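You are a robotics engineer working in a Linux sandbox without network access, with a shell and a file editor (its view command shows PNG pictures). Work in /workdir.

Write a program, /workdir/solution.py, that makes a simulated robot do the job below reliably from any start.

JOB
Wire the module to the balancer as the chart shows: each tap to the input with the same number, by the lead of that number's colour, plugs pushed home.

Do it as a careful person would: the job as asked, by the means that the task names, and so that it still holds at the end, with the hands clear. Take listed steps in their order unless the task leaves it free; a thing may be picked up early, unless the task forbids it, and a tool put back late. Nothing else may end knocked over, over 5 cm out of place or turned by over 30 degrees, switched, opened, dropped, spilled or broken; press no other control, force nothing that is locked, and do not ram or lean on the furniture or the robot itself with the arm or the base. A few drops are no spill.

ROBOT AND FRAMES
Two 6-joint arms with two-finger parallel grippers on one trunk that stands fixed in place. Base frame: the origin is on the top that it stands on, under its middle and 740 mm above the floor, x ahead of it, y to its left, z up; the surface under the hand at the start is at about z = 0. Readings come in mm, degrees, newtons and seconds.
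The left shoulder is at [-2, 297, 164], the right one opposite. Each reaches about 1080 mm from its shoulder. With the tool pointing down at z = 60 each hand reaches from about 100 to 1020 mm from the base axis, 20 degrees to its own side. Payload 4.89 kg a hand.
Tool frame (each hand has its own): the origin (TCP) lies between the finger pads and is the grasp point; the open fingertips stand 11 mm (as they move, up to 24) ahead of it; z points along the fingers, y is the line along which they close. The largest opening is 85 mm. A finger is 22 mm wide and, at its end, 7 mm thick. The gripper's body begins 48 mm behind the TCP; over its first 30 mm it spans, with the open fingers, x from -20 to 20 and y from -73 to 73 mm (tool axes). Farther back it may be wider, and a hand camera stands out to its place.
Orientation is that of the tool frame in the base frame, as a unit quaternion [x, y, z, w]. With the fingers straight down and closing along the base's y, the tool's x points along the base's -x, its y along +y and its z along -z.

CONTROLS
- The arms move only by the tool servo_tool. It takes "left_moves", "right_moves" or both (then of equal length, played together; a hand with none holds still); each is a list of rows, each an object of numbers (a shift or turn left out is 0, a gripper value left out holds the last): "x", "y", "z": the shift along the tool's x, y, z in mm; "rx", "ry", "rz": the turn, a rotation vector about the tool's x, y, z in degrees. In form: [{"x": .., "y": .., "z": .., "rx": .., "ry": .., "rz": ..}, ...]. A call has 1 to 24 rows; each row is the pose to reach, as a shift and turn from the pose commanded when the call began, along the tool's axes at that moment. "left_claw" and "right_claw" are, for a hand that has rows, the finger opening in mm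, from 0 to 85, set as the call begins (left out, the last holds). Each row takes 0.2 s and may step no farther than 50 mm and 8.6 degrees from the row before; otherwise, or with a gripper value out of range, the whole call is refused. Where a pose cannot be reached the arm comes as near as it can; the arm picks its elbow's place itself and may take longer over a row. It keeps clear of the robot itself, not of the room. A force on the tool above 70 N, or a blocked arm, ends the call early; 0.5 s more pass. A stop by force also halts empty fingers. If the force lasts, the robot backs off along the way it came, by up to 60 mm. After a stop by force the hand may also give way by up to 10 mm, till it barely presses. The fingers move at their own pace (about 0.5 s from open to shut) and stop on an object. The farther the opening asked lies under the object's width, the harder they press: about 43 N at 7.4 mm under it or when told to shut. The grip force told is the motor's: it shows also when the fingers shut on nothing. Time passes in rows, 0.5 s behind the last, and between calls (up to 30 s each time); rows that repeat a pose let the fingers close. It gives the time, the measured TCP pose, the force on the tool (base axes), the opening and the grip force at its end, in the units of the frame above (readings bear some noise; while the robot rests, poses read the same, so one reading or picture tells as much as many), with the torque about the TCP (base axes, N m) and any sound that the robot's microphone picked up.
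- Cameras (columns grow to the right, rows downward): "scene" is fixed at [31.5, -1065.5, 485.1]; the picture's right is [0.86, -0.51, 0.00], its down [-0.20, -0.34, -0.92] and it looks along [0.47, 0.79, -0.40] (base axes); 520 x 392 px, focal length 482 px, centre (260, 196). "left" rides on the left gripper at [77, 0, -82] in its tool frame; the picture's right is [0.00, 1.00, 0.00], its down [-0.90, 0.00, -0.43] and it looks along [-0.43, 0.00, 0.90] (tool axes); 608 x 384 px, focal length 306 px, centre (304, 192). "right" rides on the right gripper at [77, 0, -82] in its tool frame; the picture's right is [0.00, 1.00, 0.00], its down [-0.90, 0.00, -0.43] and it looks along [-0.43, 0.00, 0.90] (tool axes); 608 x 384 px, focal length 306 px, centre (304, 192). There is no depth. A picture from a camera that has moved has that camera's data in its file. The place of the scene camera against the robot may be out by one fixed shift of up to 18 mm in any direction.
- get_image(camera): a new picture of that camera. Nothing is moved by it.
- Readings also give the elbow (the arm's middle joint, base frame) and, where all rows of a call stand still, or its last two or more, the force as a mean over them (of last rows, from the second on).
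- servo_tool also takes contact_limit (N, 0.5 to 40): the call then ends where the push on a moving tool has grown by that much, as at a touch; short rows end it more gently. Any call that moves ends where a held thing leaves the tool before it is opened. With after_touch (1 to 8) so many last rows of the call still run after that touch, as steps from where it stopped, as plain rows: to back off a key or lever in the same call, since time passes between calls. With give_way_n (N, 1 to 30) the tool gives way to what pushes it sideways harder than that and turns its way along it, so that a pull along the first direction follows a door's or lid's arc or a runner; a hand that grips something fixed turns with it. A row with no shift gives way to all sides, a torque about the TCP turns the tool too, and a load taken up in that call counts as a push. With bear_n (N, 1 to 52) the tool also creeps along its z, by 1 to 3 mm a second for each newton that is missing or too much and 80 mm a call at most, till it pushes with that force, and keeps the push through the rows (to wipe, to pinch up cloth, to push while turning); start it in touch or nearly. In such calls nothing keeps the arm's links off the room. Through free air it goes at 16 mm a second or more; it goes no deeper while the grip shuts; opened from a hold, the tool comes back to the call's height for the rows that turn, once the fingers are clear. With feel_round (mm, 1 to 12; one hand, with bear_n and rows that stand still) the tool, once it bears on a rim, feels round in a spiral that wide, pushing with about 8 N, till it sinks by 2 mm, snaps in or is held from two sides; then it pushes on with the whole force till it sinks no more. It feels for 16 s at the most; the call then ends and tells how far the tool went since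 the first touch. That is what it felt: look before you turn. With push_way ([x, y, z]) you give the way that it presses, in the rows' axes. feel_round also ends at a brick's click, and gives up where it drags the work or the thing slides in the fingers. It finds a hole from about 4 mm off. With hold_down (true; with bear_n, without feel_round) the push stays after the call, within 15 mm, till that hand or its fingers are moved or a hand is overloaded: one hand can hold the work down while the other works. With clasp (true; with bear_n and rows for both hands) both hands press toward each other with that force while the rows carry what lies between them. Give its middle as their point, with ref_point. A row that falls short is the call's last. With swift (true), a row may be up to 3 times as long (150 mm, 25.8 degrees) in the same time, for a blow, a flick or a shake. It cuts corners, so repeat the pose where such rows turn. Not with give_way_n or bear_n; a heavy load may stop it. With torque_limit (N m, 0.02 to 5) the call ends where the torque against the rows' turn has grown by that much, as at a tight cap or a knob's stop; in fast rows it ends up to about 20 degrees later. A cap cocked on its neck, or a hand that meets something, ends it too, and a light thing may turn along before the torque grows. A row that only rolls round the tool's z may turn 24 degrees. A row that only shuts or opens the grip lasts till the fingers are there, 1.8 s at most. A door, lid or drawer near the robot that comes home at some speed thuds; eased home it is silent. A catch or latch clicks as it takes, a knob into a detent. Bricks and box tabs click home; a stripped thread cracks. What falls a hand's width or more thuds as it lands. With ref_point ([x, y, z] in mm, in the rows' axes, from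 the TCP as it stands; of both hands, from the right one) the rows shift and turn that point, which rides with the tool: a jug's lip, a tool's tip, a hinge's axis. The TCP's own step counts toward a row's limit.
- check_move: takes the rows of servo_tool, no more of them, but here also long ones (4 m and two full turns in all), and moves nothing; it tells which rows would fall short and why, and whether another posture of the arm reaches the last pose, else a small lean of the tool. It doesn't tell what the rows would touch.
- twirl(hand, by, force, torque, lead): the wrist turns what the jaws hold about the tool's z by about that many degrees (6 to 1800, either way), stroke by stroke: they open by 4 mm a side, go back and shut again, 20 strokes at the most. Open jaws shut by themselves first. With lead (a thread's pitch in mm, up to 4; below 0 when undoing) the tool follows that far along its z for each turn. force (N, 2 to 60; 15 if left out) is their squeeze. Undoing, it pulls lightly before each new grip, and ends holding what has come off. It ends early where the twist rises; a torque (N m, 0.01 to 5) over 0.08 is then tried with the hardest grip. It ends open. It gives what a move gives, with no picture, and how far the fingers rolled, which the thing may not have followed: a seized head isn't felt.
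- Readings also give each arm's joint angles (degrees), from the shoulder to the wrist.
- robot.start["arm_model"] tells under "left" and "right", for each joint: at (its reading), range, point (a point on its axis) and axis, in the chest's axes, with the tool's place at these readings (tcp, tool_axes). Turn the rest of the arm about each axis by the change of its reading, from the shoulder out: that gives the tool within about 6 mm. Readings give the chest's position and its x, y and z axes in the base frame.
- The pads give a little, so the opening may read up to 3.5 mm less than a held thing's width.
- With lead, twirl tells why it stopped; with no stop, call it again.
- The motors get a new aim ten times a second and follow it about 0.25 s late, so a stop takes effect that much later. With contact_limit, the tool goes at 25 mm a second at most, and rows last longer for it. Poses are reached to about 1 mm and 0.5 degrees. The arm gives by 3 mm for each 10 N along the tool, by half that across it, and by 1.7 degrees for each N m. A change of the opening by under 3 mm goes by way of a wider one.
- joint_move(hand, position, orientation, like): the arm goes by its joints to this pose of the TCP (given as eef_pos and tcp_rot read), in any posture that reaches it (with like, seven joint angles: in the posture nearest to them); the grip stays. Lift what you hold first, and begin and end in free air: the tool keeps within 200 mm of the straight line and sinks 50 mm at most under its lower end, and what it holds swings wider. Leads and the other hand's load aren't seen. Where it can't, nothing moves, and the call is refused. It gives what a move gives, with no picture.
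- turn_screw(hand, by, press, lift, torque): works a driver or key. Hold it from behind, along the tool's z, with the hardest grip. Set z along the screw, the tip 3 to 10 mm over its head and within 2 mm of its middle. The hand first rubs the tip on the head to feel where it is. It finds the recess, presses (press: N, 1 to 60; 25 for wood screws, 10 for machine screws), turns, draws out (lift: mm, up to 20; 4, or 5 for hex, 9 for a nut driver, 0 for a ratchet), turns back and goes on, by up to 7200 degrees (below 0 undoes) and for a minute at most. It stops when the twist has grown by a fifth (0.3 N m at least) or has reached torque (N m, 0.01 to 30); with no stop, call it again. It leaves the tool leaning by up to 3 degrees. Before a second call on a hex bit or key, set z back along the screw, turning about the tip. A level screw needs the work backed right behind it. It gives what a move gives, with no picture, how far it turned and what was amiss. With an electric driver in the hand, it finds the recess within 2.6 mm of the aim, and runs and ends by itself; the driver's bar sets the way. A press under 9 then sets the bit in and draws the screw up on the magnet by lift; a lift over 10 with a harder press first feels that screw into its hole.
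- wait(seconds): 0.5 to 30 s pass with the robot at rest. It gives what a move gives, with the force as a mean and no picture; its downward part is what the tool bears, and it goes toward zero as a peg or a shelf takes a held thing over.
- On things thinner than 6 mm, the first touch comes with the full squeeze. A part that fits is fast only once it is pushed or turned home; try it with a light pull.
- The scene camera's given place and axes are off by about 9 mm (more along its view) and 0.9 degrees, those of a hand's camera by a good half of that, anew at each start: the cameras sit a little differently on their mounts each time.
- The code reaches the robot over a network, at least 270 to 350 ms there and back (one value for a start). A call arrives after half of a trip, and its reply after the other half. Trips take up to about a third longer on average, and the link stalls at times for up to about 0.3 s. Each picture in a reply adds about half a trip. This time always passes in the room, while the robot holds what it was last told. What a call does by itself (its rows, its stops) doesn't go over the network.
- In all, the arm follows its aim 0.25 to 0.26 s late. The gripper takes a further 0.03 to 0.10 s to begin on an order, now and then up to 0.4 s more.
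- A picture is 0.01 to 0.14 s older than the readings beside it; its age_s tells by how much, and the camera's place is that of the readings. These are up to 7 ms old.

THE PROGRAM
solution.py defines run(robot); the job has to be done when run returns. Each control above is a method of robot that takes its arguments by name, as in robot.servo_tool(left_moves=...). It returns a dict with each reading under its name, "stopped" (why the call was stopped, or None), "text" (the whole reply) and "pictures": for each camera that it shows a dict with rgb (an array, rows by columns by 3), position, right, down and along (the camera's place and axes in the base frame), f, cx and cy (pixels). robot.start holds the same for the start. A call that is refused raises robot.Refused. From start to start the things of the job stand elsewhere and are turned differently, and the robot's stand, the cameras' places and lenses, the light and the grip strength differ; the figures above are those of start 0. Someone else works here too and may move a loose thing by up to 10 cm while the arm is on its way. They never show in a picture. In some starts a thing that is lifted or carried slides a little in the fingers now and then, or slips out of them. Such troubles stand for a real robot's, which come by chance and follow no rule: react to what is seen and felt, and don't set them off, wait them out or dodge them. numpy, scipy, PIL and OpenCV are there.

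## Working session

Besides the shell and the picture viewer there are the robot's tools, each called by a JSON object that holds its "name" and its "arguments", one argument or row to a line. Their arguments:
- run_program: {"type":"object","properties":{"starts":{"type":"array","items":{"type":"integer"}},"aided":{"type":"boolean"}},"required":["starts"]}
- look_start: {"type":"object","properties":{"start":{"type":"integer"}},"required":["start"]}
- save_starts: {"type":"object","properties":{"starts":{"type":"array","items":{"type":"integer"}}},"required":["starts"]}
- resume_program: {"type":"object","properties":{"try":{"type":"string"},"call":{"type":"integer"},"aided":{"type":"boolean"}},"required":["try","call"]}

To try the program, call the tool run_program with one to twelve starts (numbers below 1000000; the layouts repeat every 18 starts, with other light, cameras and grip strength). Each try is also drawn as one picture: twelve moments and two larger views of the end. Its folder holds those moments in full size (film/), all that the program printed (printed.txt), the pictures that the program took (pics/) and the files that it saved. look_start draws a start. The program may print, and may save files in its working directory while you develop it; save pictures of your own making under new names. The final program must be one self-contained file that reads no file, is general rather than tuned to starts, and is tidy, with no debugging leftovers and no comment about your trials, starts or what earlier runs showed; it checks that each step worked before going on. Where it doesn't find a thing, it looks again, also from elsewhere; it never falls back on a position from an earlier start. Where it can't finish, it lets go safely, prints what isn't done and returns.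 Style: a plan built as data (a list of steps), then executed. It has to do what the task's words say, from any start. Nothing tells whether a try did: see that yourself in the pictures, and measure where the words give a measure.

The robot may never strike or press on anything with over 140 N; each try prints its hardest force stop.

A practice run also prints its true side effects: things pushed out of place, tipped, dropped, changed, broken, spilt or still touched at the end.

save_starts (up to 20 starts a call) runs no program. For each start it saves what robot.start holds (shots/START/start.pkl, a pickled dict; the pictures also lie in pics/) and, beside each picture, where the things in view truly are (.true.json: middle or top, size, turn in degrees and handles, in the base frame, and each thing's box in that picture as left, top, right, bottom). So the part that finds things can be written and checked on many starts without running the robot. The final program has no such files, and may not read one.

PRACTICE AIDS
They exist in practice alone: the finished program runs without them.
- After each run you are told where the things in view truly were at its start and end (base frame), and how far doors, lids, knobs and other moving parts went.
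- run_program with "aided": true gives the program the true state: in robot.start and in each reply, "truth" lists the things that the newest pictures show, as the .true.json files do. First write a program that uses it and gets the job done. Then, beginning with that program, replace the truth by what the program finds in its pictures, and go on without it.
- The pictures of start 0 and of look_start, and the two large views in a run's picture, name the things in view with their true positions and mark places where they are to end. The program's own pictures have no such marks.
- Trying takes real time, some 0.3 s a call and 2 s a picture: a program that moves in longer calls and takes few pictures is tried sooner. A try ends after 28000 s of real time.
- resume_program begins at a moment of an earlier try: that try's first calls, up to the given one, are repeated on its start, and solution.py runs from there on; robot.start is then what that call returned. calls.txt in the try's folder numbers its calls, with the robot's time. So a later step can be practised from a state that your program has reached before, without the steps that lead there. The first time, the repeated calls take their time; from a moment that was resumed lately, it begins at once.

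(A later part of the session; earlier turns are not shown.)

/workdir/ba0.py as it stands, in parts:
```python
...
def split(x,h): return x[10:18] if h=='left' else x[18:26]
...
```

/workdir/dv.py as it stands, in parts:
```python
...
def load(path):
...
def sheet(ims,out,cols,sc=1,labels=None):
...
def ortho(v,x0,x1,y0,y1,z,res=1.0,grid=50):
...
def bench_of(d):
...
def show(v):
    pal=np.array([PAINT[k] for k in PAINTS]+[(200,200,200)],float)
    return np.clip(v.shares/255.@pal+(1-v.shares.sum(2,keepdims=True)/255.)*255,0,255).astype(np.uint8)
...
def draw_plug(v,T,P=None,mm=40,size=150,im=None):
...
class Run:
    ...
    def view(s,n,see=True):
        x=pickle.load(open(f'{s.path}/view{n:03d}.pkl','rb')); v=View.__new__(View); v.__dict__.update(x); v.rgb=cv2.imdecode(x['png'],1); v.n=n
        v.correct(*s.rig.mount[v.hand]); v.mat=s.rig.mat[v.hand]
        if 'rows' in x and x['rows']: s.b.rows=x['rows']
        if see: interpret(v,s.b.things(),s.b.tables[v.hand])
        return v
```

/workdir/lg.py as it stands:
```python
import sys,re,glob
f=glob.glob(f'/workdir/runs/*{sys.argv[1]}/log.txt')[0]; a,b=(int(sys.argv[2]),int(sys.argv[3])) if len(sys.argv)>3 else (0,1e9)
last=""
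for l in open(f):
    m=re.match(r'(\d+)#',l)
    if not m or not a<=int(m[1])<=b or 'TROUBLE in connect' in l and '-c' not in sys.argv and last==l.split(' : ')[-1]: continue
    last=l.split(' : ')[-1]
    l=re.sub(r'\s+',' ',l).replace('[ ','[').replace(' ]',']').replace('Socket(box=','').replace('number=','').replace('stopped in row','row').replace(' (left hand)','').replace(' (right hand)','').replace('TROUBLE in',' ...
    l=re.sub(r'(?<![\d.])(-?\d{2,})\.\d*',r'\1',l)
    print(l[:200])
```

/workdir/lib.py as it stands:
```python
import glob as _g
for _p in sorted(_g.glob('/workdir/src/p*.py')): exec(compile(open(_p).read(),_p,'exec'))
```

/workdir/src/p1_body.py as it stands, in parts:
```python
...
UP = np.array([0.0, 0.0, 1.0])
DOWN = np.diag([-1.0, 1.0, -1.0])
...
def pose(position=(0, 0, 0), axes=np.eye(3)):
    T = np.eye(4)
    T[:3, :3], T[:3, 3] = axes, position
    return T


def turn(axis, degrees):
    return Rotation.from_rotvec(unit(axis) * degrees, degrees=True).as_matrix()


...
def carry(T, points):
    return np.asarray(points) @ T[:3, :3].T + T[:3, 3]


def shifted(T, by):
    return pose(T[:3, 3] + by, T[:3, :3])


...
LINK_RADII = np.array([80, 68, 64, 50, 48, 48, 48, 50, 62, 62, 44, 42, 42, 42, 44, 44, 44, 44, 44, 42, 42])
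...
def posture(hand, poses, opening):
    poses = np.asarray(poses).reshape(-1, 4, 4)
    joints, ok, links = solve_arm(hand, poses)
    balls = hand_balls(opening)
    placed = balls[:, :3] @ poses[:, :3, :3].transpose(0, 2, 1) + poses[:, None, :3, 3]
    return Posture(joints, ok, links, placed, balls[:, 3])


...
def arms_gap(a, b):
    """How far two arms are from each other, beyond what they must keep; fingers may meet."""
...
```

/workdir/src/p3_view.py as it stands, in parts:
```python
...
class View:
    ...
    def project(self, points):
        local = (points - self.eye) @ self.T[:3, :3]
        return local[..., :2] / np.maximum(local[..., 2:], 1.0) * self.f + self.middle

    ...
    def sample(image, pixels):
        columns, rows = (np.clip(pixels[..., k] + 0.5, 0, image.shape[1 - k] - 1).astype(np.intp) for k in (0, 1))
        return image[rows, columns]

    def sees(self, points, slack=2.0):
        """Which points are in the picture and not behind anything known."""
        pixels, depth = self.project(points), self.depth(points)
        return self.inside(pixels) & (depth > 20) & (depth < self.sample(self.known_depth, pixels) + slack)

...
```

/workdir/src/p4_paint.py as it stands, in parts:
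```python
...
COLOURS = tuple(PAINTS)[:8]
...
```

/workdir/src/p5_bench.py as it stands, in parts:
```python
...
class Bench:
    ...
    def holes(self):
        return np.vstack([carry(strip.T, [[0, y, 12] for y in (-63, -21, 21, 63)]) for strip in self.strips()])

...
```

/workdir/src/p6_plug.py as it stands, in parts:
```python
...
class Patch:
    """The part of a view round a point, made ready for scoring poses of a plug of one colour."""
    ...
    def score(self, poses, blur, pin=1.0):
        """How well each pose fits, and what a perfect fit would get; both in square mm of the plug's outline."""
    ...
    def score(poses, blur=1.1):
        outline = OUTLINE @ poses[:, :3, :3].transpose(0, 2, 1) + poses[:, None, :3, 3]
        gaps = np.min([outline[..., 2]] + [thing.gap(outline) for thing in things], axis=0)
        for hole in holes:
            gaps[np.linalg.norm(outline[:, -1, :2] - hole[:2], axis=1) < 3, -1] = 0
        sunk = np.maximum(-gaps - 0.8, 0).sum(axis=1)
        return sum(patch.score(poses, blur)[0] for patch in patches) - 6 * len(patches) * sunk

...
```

```bash
cd /workdir; cat > vs.py <<'E'
import sys
from dv import *
r=Run(sys.argv[1]); ns=[int(a) for a in sys.argv[4:]]
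V=[r.view(n,False) for n in ns]
sheet([v.rgb for v in V],'v/a.png',int(sys.argv[2]),float(sys.argv[3]),[f'{v.n} {v.hand} t{v.t:.0f} {v.tag}' for v in V])
E
python3 vs.py 013_start7 3 0.7 30 31 33 35 36 37 38 39 48
```

```text
(no output)
```

View /workdir/v/a.png

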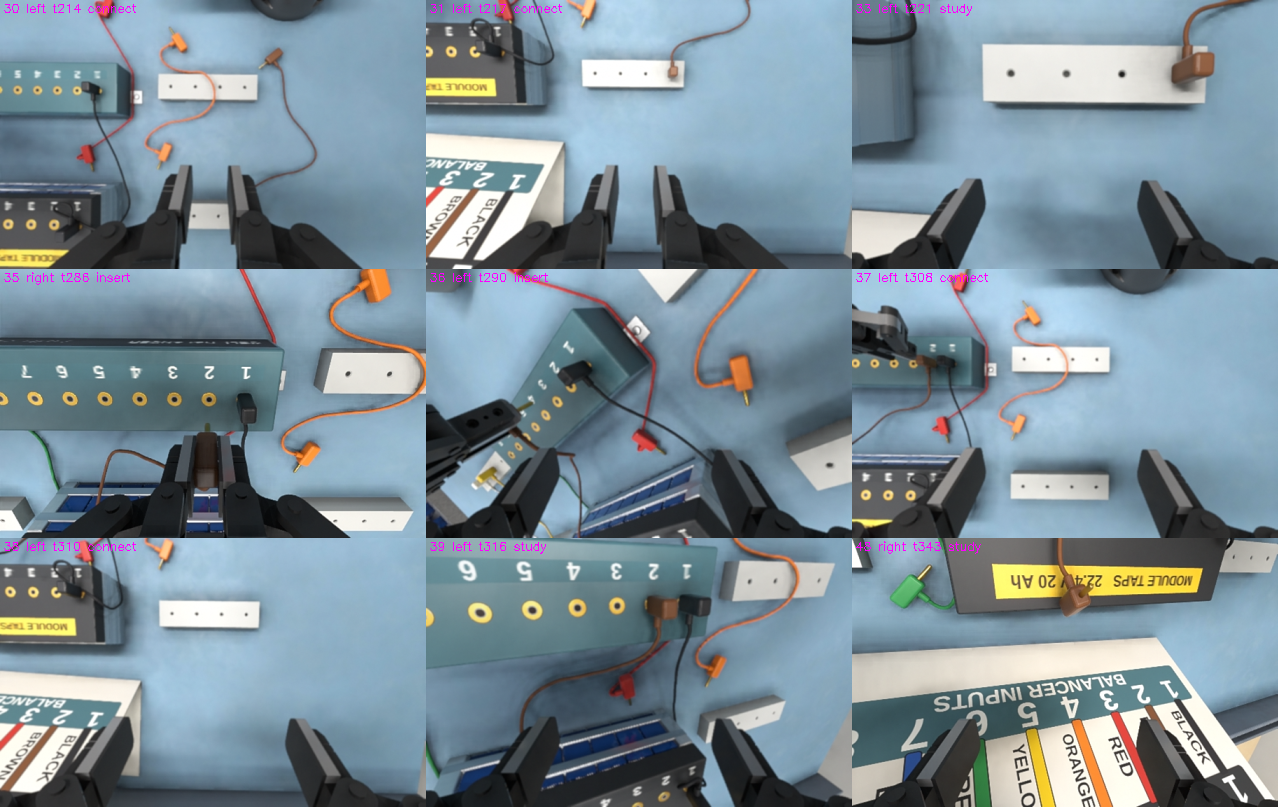

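```bash
cd /workdir; python3 lg.py 013_start3 200 500 | cut -c1-140;  python3 lg.py 013_start5 90 500 | cut -c1-140; python3 lg.py 013_start14 90 500 | cut -c1-140; cat > solution.py <<'E'
def run(robot):
    print(robot.start['text'])
E
```

```text
201#116 study [260 345 27] 
211#123 fit brown [38, 39, 40] [260 343 39] q 0.64 lead 0.16 pin z -1.0 boot z 0.07 te [-0.6 0. 0.3] 
211#123 take top right merit 3.13 open 23 slant 3.94  
218#125 !! take : the right hand did not get there (None) 
218#125 connect ===== brown [] 
225#130 study [487 414 7.] 
234#136 fit brown [43, 44, 45] [486 407 7.] q 0.77 lead 0.05 pin z 0.05 boot z 0.21 te [-0.2 2.3 0.5] 
234#136 take pin left merit 1.59 open 17 slant 11 anchor [259 345 27] 
250#144 hand_over 
264#148 held brown pin [46, 47] q 0.54 tip [-1.8 0.5 1.7] deg 12 te [0.2 1.4 -0.4] 
279#154 insert balancer, 1) 
295#158 held brown top [48, 49] q 0.45 tip [1.1 0.5 -0.] deg 1.75 te [-0.6 1. -0.4] 
306#165 . r [275 79 107] F [0.9, 10, 0.2] w 10 row 5: LIMIT 
311#167 . r [276 74 100] F [1.7, -1.9, 0.6] w 13 the right tool went since the first touch: [0.8, -3.4, -7.3] row 2: it sank and bears again
311#167 pushed False [0.8 -2.8 14] 
318#172 held brown top [50, 51] q 0.52 tip [0.6 0.4 9.2] deg 2.46 te [-0.3 2.7 -0.7] 
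325#176 . r [278 77 113] F [-0.4, -0.1, 0.4] w 14 row 4: LIMIT 
335#178 . r [280 74 102] F [0.8, 0.5, 1.5] w 13 the right tool went since the first touch: [1.5, -2.7, -11] row 2: it sank and bears again, 
338#179 . r [280 76 96] F [0.5, 0.2, 2.2] w 13 heard: snap row 6: the held thing left the tool 
338#179 pushed True [1.4 -1.2 1.5] 
340#181 connect ===== brown [balancer] 
347#186 study [308 271 7.] 
356#192 fit brown [54, 55, 56] [308 273 16] q 0.76 lead 0.04 pin z 0.33 boot z 0.52 te [-0.4 0.4 0.4] 
356#192 take lead left merit -5.37 open 13 slant 0.0 anchor [274 77 71] 
370#201 !! take : the fingers shut to 1.0 mm 
370#201 connect ===== brown [balancer] 
374#205 study [309 277 7.] 
383#211 fit brown [59, 60, 61] [313 280 9.9] q 0.81 lead 0.09 pin z 0.02 boot z 0.46 te [-1.5 -0.8 -0.1] 
383#211 take lead left merit -5.99 open 13 slant 0.0 anchor [274 77 71] 
397#218 cpu 26 
93#54 held black top [20, 21] q 0.69 tip [-1.1 -0. -2.2] deg 0.24 te [-1.4 0.1 -1.3] 
104#61 . r [222 158 103] F [0.6, -0.6, 1.7] w 13 row 4: LIMIT 
110#63 . r [225 158 85] F [0.0, 0.5, 1.0] w 13 the right tool went since the first touch: [2.1, 0.0, -17] heard: snap row 2: it sank and bea
110#63 pushed True [1.8 -0.3 0.6] 
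112#65 connect ===== black [balancer] 
120#70 study [211 348 27] 
128#76 fit black [24, 25, 26] [209 353 39] q 0.83 lead 0.15 pin z -1.0 boot z 0.02 te [0. -1.1 1.5] 
128#76 take top right merit 3.22 open 23 slant 2.63 anchor [225 158 71] 
147#85 insert module, 0) 
147#85 !! insert : the right hand finds no clear way 
147#85 cpu 10 
94#53 held black top [19, 20] q 0.64 tip [-0.7 -0. -2.2] deg 1.76 te [-1.7 0. -1.5] 
103#57 . r [273 108 86] F [-0.7, -0.3, 1.3] w 12 heard: snap row 7: LIMIT 
103#57 pushed True [-0. 0.8 1.8] 
106#59 connect ===== black [balancer] 
112#64 study [207 269 7.] 
139#77 fit black [23, 24, 25] [209 272 6.4] q 0.81 lead 0.04 pin z 0.04 boot z 0.11 te [-1.1 0.3 0.2] 
139#77 take body right merit -9.44 open 25 slant 6.04 anchor [275 107 71] 
158#87 cpu 14 
```

{"name": "resume_program", "arguments": {
  "try": "013_start4",
  "call": 89
}}

```text
start 4: the program ran to its end; ended at 166 s after 0 calls; force stops 0; side effects: tap lead black a is still touched; picture: runs/014_start4/film.png
truly, at the start (base frame, mm): black lead middle [414.0, 538.0, 16.0]; black plug middle [574.0, 490.0, 7.0], turned 168.0 degrees; black plug middle [260.0, 501.0, 31.0], turned 90.0 degrees; brown lead middle [428.0, 659.0, 3.0]; brown plug middle [280.0, 611.0, 7.0], turned 36.0 degrees; red lead middle [272.0, 398.0, 16.0]; red plug middle [391.0, 423.0, 7.0], turned -114.0 degrees; red plug middle [172.0, 283.0, 7.0], turned 37.0 degrees; orange lead middle [395.0, 516.0, 14.0]; orange plug middle [539.0, 469.0, 8.0], turned 171.0 degrees; orange plug middle [260.0, 459.0, 31.0], turned 90.0 degrees; yellow lead middle [294.0, -65.0, 27.0]; yellow plug middle [480.0, -59.0, 31.0], turned 90.0 degrees; yellow plug middle [187.0, -48.0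, 7.0], turned -34.0 degrees; green lead middle [233.0, 30.0, 17.0]; green plug middle [327.0, 31.0, 7.0], turned -47.0 degrees
truly, at the end (base frame, mm): black lead middle [376.0, 278.0, 103.0]; black plug middle [275.0, 307.0, 162.0], turned -91.0 degrees; black plug middle [468.0, 338.0, 107.0], turned -102.0 degrees; brown lead middle [428.0, 659.0, 3.0]; brown plug middle [536.0, 564.0, 7.0], turned 100.0 degrees; brown plug middle [280.0, 611.0, 7.0], turned 36.0 degrees; red lead middle [272.0, 398.0, 16.0]; red plug middle [390.0, 423.0, 7.0], turned -114.0 degrees; red plug middle [172.0, 283.0, 7.0], turned 37.0 degrees; orange lead middle [396.0, 515.0, 14.0]; orange plug middle [539.0, 466.0, 8.0], turned 167.0 degrees; orange plug middle [260.0, 459.0, 31.0], turned 90.0 degrees; yellow lead middle [294.0, -65.0, 27.0]; yellow plug middle [480.0, -59.0, 31.0], turned 90.0 degrees; yellow plug middle [187.0, -48.0, 7.0], turned -34.0 degrees; green lead middle [233.0, 30.0, 17.0]
t: 165.4
left_eef_pos: [399.8, 520.2, 383.8]
left_tcp_rot: [-0.004, 1.0, 0.003, -0.003]
left_wrist_force: [0.1, -0.5, 0.0]
left_ft_torque: [0.0, -0.02, 0.01]
left_grip_width: 22.2
left_grip_force: 0.1
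left_joint angles: [-38.3, -21.7, 0.0, 101.9, 80.1, 90.5, -37.8]
left_elbow: [-61.6, 317.8, 559.7]
right_eef_pos: [277.4, 306.4, 183.8]
right_tcp_rot: [0.003, 1.0, 0.002, 0.002]
right_wrist_force: [0.9, -1.1, -0.5]
right_ft_torque: [-0.01, -0.01, 0.02]
right_grip_width: 13.3
right_grip_force: 31.3
right_joint angles: [63.2, 37.8, 0.0, 63.1, 101.2, 90.1, 63.5]
right_elbow: [169.4, -182.0, 500.5]
right hand out of reach, approached as far as the arm can: row 12 (row 12: the arm would meet the other arm; short by 33.0 mm and 0.0 degrees)
right joints allow a turn about the tool's z of: [110.0, -230.0]
chest position: [0.1, -0.2, 163.9]
chest axes: [[1.0, 0.0, 0.0], [0.0, 1.0, 0.0], [0.0, 0.0, 1.0]]
```

```bash
cd /workdir; cat lib.py | head; cat > t10.py <<'E'
from dv import *
L=pose([399.8,520.2,383.8],Rotation.from_quat([-0.004,1.0,0.003,-0.003]).as_matrix()); R=pose([277.4,306.4,183.8],Rotation.from_quat([0.003,1,0.002,0.002]).as_matrix())
for dz in (0,-16,-33):
    a=posture('right',shifted(R,UP*dz),13); b=posture('left',L,22)
    print(a.joints,b.joints,arms_gap(a,b))
    d=np.linalg.norm(a.links[0][:,None]-b.links[0],axis=2)-LINK_RADII[:,None]-LINK_RADII
    for k in np.argsort(d.ravel())[:4]:
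        i,j=np.unravel_index(k,d.shape); print(' ',i,j,a.links[0][i],b.links[0][j],d[i,j])
    d=np.linalg.norm(a.hand[0][:,None]-b.links[0],axis=2)-a.radii[:,None]-LINK_RADII; i,j=np.unravel_index(d.argmin(),d.shape); print('  hand',i,j,a.hand[0][i],d.min())
    d=np.linalg.norm(b.hand[0][:,None]-a.links[0],axis=2)-b.radii[:,None]-LINK_RADII; i,j=np.unravel_index(d.argmin(),d.shape); print('  ohand',i,j,b.hand[0][i],d.min())
E
python3 t10.py; ls runs/014_start4/film
```

```text
import glob as _g
for _p in sorted(_g.glob('/workdir/src/p*.py')): exec(compile(open(_p).read(),_p,'exec'))
[[ 63.19  37.76  63.23 101.3   90.1   63.54]] [[-38.3  -21.71 101.86  80.09  90.48 -37.84]] [32.12]
  17 5 [224.57 202.8  425.18] [ 83.84 262.98 361.43] 73.80111379669867
  17 6 [224.57 202.8  425.18] [ 63.28 246.75 427.24] 75.17967448294993
  20 4 [276.77 305.77 340.8 ] [104.4  279.22 295.62] 90.15653750263525
  20 3 [276.77 305.77 340.8 ] [124.97 295.46 229.81] 96.33298874391127
  hand 49 3 [196.   306.48 284.48] 17.306762821472233
  ohand 35 18 [400.67 465.02 455.47] 143.86319808751148
[[ 63.19  38.26  64.78 103.35  90.1   63.54]] [[-38.3  -21.71 101.86  80.09  90.48 -37.84]] [28.15]
  17 5 [224.57 202.8  409.18] [ 83.84 262.98 361.43] 68.33085227900264
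  17 6 [224.57 202.8  409.18] [ 63.28 246.75 427.24] 76.13956639236207
  20 4 [276.77 305.77 324.8 ] [104.4  279.22 295.62] 86.82379118142919
  20 3 [276.77 305.77 324.8 ] [124.97 295.46 229.81] 87.37026621474527
  hand 49 3 [196.   306.48 268.48] 8.621058635570193
  ohand 35 18 [400.67 465.02 455.47] 145.64352442650477
[[ 63.19  38.88  66.3  105.48  90.1   63.54]] [[-38.3  -21.71 101.86  80.09  90.48 -37.84]] [21.13]
  17 5 [224.57 202.8  392.18] [ 83.84 262.98 361.43] 64.11359118383882
  17 6 [224.57 202.8  392.18] [ 63.28 246.75 427.24] 78.80369112565194
  20 3 [276.77 305.77 307.8 ] [124.97 295.46 229.81] 78.97688078868694
  17 4 [224.57 202.8  392.18] [104.4  279.22 295.62] 80.05733935146333
  hand 49 3 [196.   306.48 251.48] 2.075634375490509
  ohand 35 18 [400.67 465.02 455.47] 148.87210124394525
00_0s.png
01_12s.png
02_24s.png
03_40s.png
04_51s.png
05_64s.png
06_89s.png
07_103s.png
08_115s.png
09_136s.png
10_152s.png
11_166s.png
```

View /workdir/runs/014_start4/film.png

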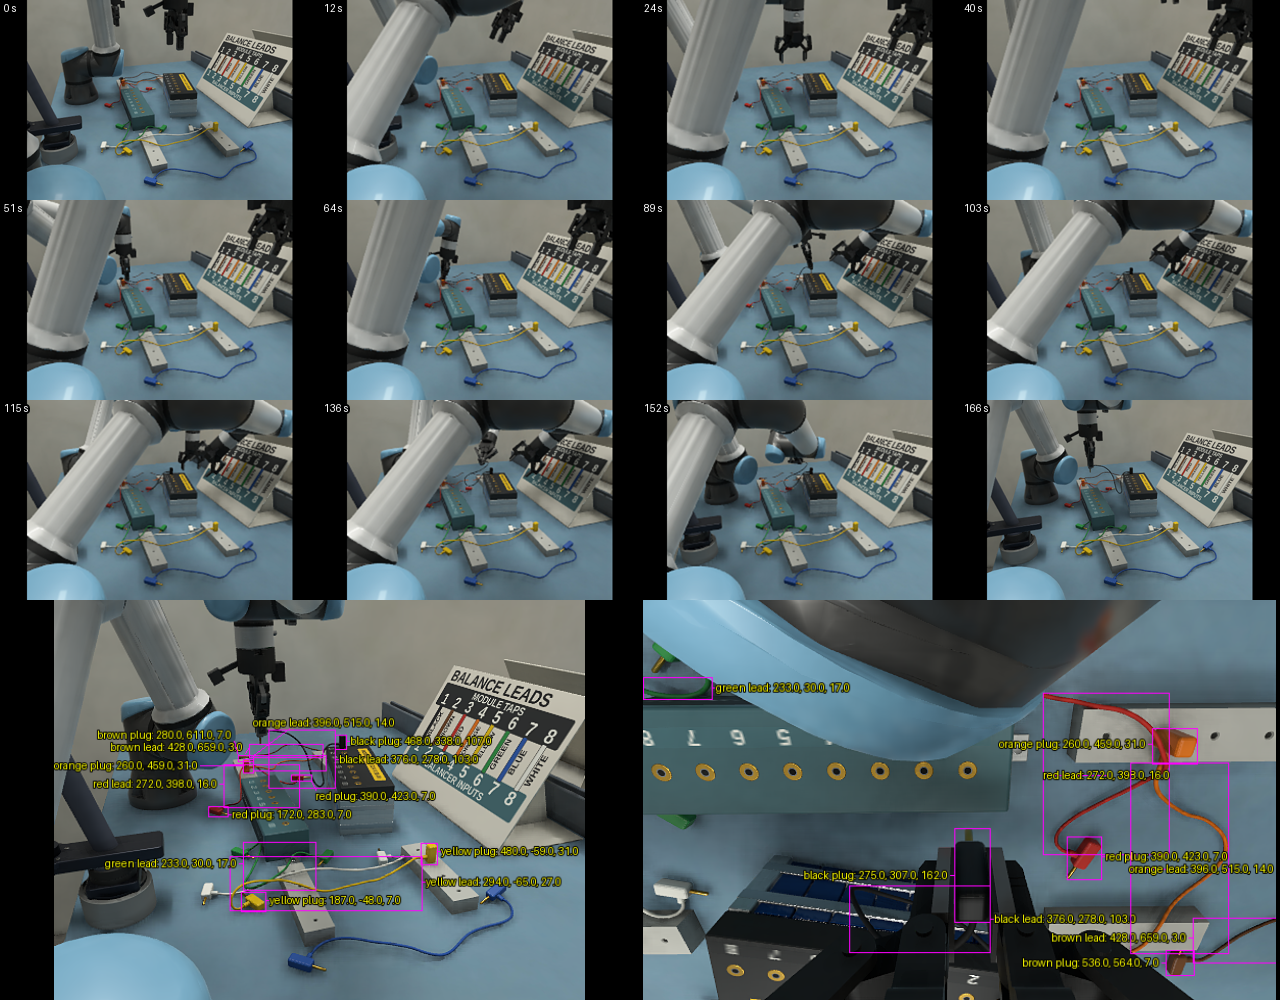

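```bash
cd /workdir
cat > t11.py <<'E'
from dv import *
ims=[];lab=[]
for s in (0,3,4,5,12,14,16,17):
    d=load(f'runs/010_start{s}/data.pkl'); x,y=d['rows']['balancer'][:2]
    V=[v for v in d['views'] if abs(abs(v.eye[1]-y)-290)<15 and abs(v.eye[2]-390)<15]
    for side in (1,-1):
        W=sorted([v for v in V if (v.eye[1]-y)*side>0],key=lambda v:v.eye[0])
        lo,hi=sorted((y+side*40,y+side*520))
        a=ortho(W[0],x-150,x+130,lo,hi,8,1.5,0); b=ortho(W[-1],x+130,x+400,lo,hi,8,1.5,0)
        ims.append(np.vstack([b,a])); lab.append(f'{s} y{y:.0f}')
sheet(ims,'v/a.png',4,1,lab)
E
python3 t11.py
```

```text
(no output)
```

View /workdir/v/a.png

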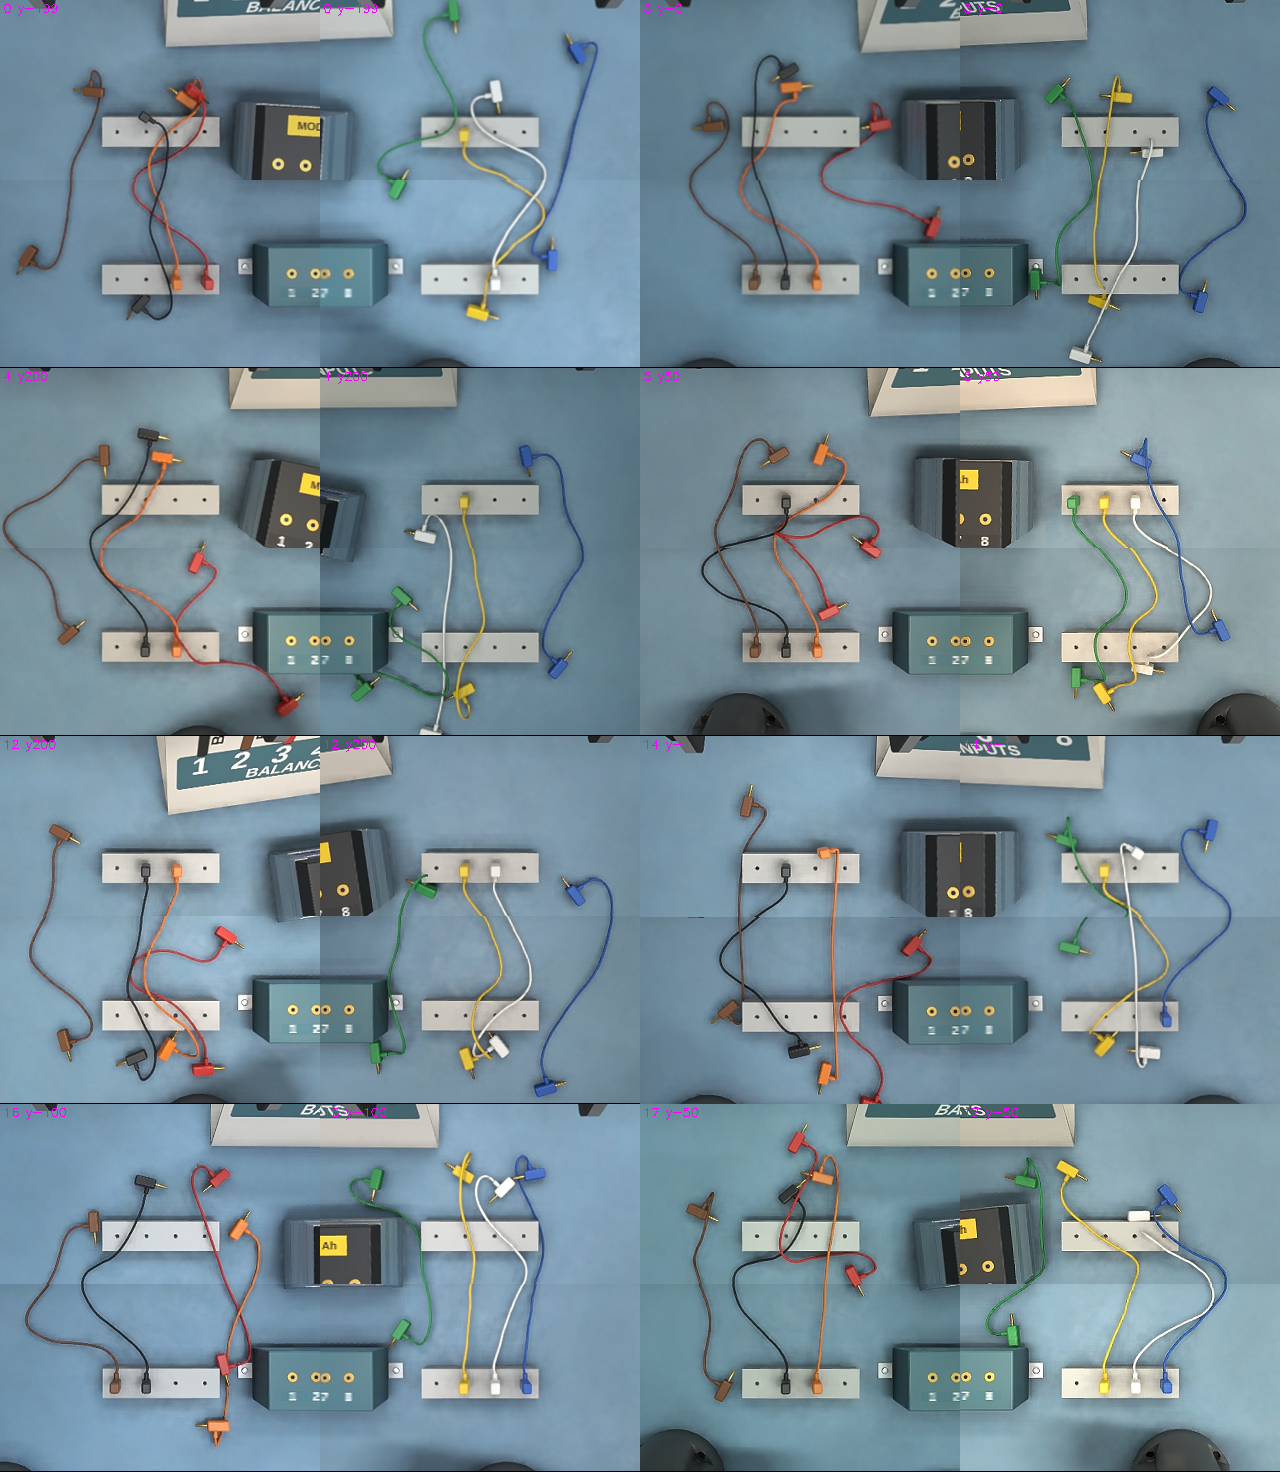

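```bash
cd /workdir; cat > hv.py <<'E'
import sys
from dv import *
# hv.py RUN what qmax [colour] : draws fits
ims=[];lab=[]
for name in sys.argv[1].split(','):
  r=Run(name)
  for f in r.fits:
    if (f.get('kind') or 'fit')==sys.argv[2] and f['q']<float(sys.argv[3]) and len(ims)<int(sys.argv[4]):
        for n in f['views'][:2]+[None]*(2-len(f['views'])):
            if n is None: ims.append(np.zeros((200,200,3),np.uint8)); lab.append(''); continue
            v=r.view(n,False); ims.append(draw_plug(v,f['T'],carry(f['T'],[0,0,14]),38,200)); lab.append(f"{n} {f['colour']} {f['q']:.2f}")
sheet(ims,'v/a.png',6,1,lab)
E
python3 hv.py 013_start7,013_start0,013_start4 top 0.46 24
```

```text
(no output)
```

View /workdir/v/a.png

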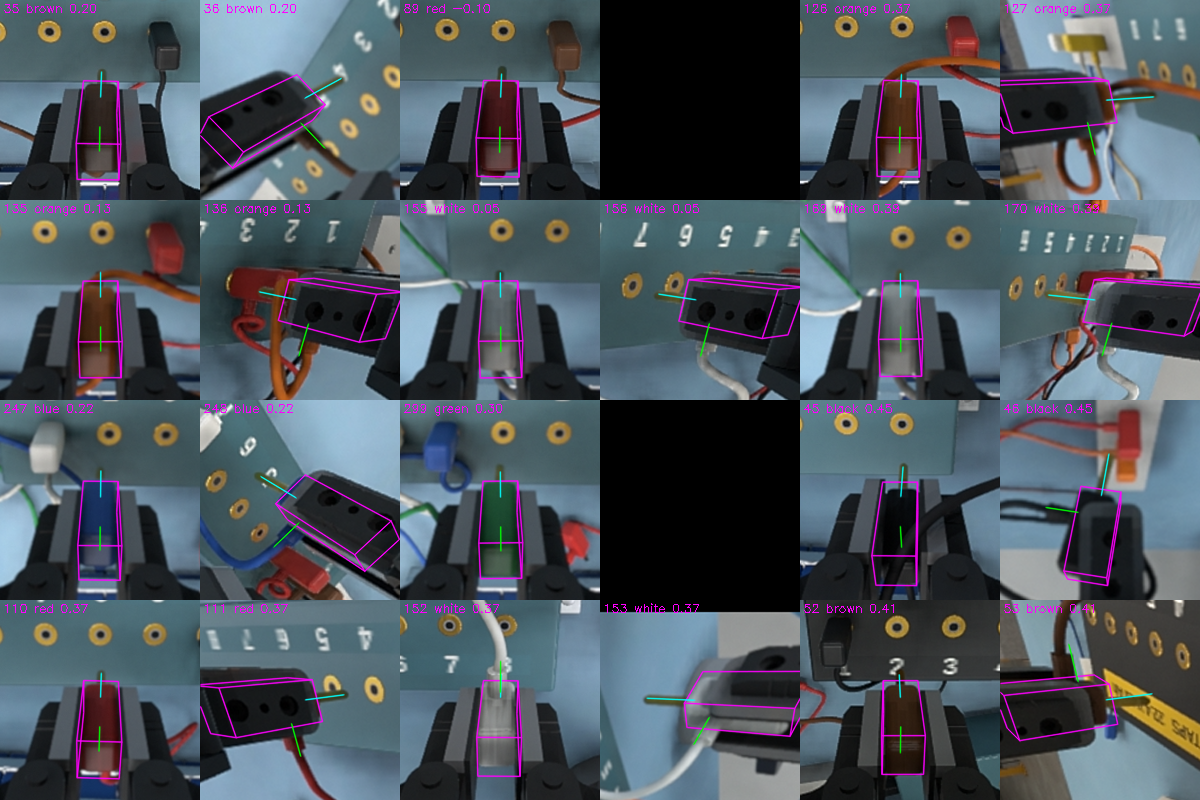

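```bash
cd /workdir; cat > t12.py <<'E'
from dv import *
ims=[]
for name in ('013_start0','013_start7'):
  r=Run(name); n=0
  for f in r.fits:
    if f['what']=='fit' and f['colour']=='white' and f['T'][2,2]<-0.95 and n<3:
        n+=1; V=[r.view(k) for k in f['views']]; H=r.b.holes(); H=H[np.argsort(np.linalg.norm(H-f['T'][:3,3],axis=1))[:3]]; line=''
        for h in H:
            P=[Patch(v,'white',h+UP*16) for v in V]; T=np.array([pose(h+UP*16,turn(UP,y)@DOWN) for y in range(0,360,10)])
            s=sum(p.score(T,1.1)[0] for p in P); i=sum(p.score(T,1.1)[1] for p in P)+150
            dark=[round(float(cv2.erode(v.rgb[...,1],np.ones((5,5),np.uint8))[tuple(np.round(v.project(h)).astype(int)[::-1])])/float(v.sample(v.rgb[...,1],v.project(h+[12,8,0]))),2) for v in V if v.sees(h,3)]
            line+=f' | {(s/i).max():.2f} {dark}'
        print(name,round(f['q'],2),line)
        if n==1: ims+=[draw_plug(v,f['T'],None,50,200) for v in V]+[draw_plug(v,f['T'],None,50,200,show(v)) for v in V]
sheet(ims,'v/a.png',6)
E
python3 t12.py
```

```text
013_start0 0.4  | 0.37 [0.87, 0.89, 2.17] | -0.18 [0.25, 0.27, 0.29] | -0.18 [0.25, 0.2, 0.24]
013_start0 0.36  | 0.33 [0.8, 0.71, 1.86] | -0.18 [0.23, 0.23, 0.25] | -0.27 [0.22, 0.28, 0.22]
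013_start0 0.35  | 0.32 [0.86, 0.8, 1.63] | -0.18 [0.29, 0.21, 0.25] | -0.27 [0.18, 0.3, 0.24]
013_start7 0.34  | 0.33 [0.98, 0.78, 0.67] | -0.02 [1.06, 0.83, 0.84] | -0.19 [0.25, 0.32, 0.23]
013_start7 0.35  | 0.31 [0.96, 0.9, 0.66] | -0.02 [1.03, 0.86, 0.84] | -0.17 [0.25, 0.31, 0.21]
013_start7 0.26  | 0.13 [1.04, 0.83, 0.72] | -0.36 [0.29, 0.29, 0.16] | 0.02 [1.29, 0.49, 1.09]
```

View /workdir/v/a.png

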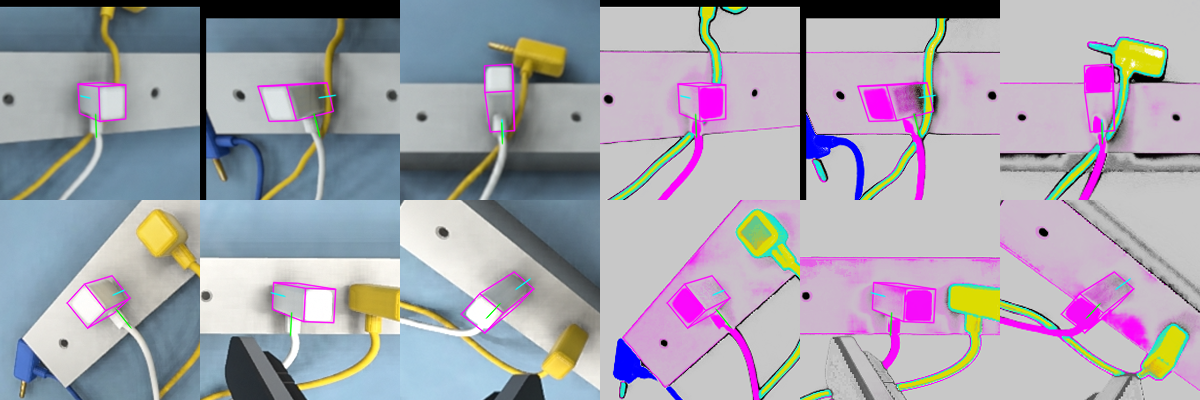

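```bash
cd /workdir; cat > t13.py <<'E'
from dv import *
import time
for s in (0,3,4,5,12,14,16,17):
    d=load(f'runs/010_start{s}/data.pkl'); b=bench_of(d); x,y=d['rows']['balancer'][:2]
    V=b.see([v for v in d['views'] if abs(abs(v.eye[1]-y)-290)<15 and abs(v.eye[2]-390)<15]); line=''; t=time.process_time()
    for side,cols in ((1,COLOURS[:4]),(-1,COLOURS[4:])):
        W=[v for v in V if (v.eye[1]-y)*side>0]
        for c in cols:
            Q=[]
            for h in b.holes():
                if (h[1]-y)*side<0: continue
                P=[Patch(v,c,h+UP*16) for v in W if v.sees(h+UP*30)]; T=np.array([pose(h+UP*16,turn(UP,a)@DOWN) for a in range(0,360,20)])
                S=np.sum([p.score(T,1.1) for p in P],axis=0); Q.append((S[0]/(S[1]+100)).max() if P else -9)
            Q=np.sort(Q)[::-1][:2]; line+=f' {c[:3]} {Q[0]:.2f},{Q[1]:.2f}'
    print(s,line,round((time.process_time()-t)/8,2))
E
python3 t13.py
```

```text
0  bla -0.09,-0.15 bro 0.15,-0.06 red 0.72,-0.12 ora 0.63,-0.15 yel 0.41,-0.29 gre -0.13,-0.29 blu -0.13,-0.29 whi 0.52,-0.02 0.9
3  bla 0.37,-0.12 bro 0.65,0.17 red -0.12,-0.17 ora 0.60,-0.06 yel -0.35,-0.50 gre -0.43,-0.46 blu -0.46,-0.55 whi -0.05,-0.06 0.98
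4  bla 0.47,-0.11 bro 0.12,-0.09 red 0.01,-0.24 ora 0.54,-0.24 yel 0.35,-0.45 gre -0.10,-0.43 blu -0.10,-0.49 whi -0.04,-0.04 0.95
5  bla 0.71,0.53 bro 0.78,0.14 red -0.11,-0.11 ora 0.65,-0.03 yel 0.54,-0.14 gre 0.82,-0.09 blu -0.09,-0.14 whi 0.60,0.02 1.05
12  bla 0.69,-0.09 bro 0.22,-0.12 red -0.10,-0.15 ora 0.66,-0.15 yel 0.45,-0.38 gre -0.10,-0.38 blu -0.10,-0.38 whi 0.47,0.09 1.14
14  bla 0.71,-0.48 bro -0.08,-0.38 red -0.13,-0.21 ora -0.13,-0.48 yel 0.43,-0.19 gre -0.12,-0.19 blu 0.65,-0.12 whi -0.02,-0.05 1.09
16  bla 0.61,-0.07 bro 0.79,-0.08 red -0.10,-0.15 ora -0.01,-0.15 yel 0.34,-0.17 gre -0.11,-0.17 blu 0.70,-0.11 whi 0.60,-0.03 1.1
17  bla 0.64,-0.09 bro 0.16,-0.03 red -0.10,-0.15 ora 0.66,-0.15 yel 0.53,-0.13 gre -0.09,-0.13 blu 0.76,-0.09 whi 0.59,-0.05 0.93
```

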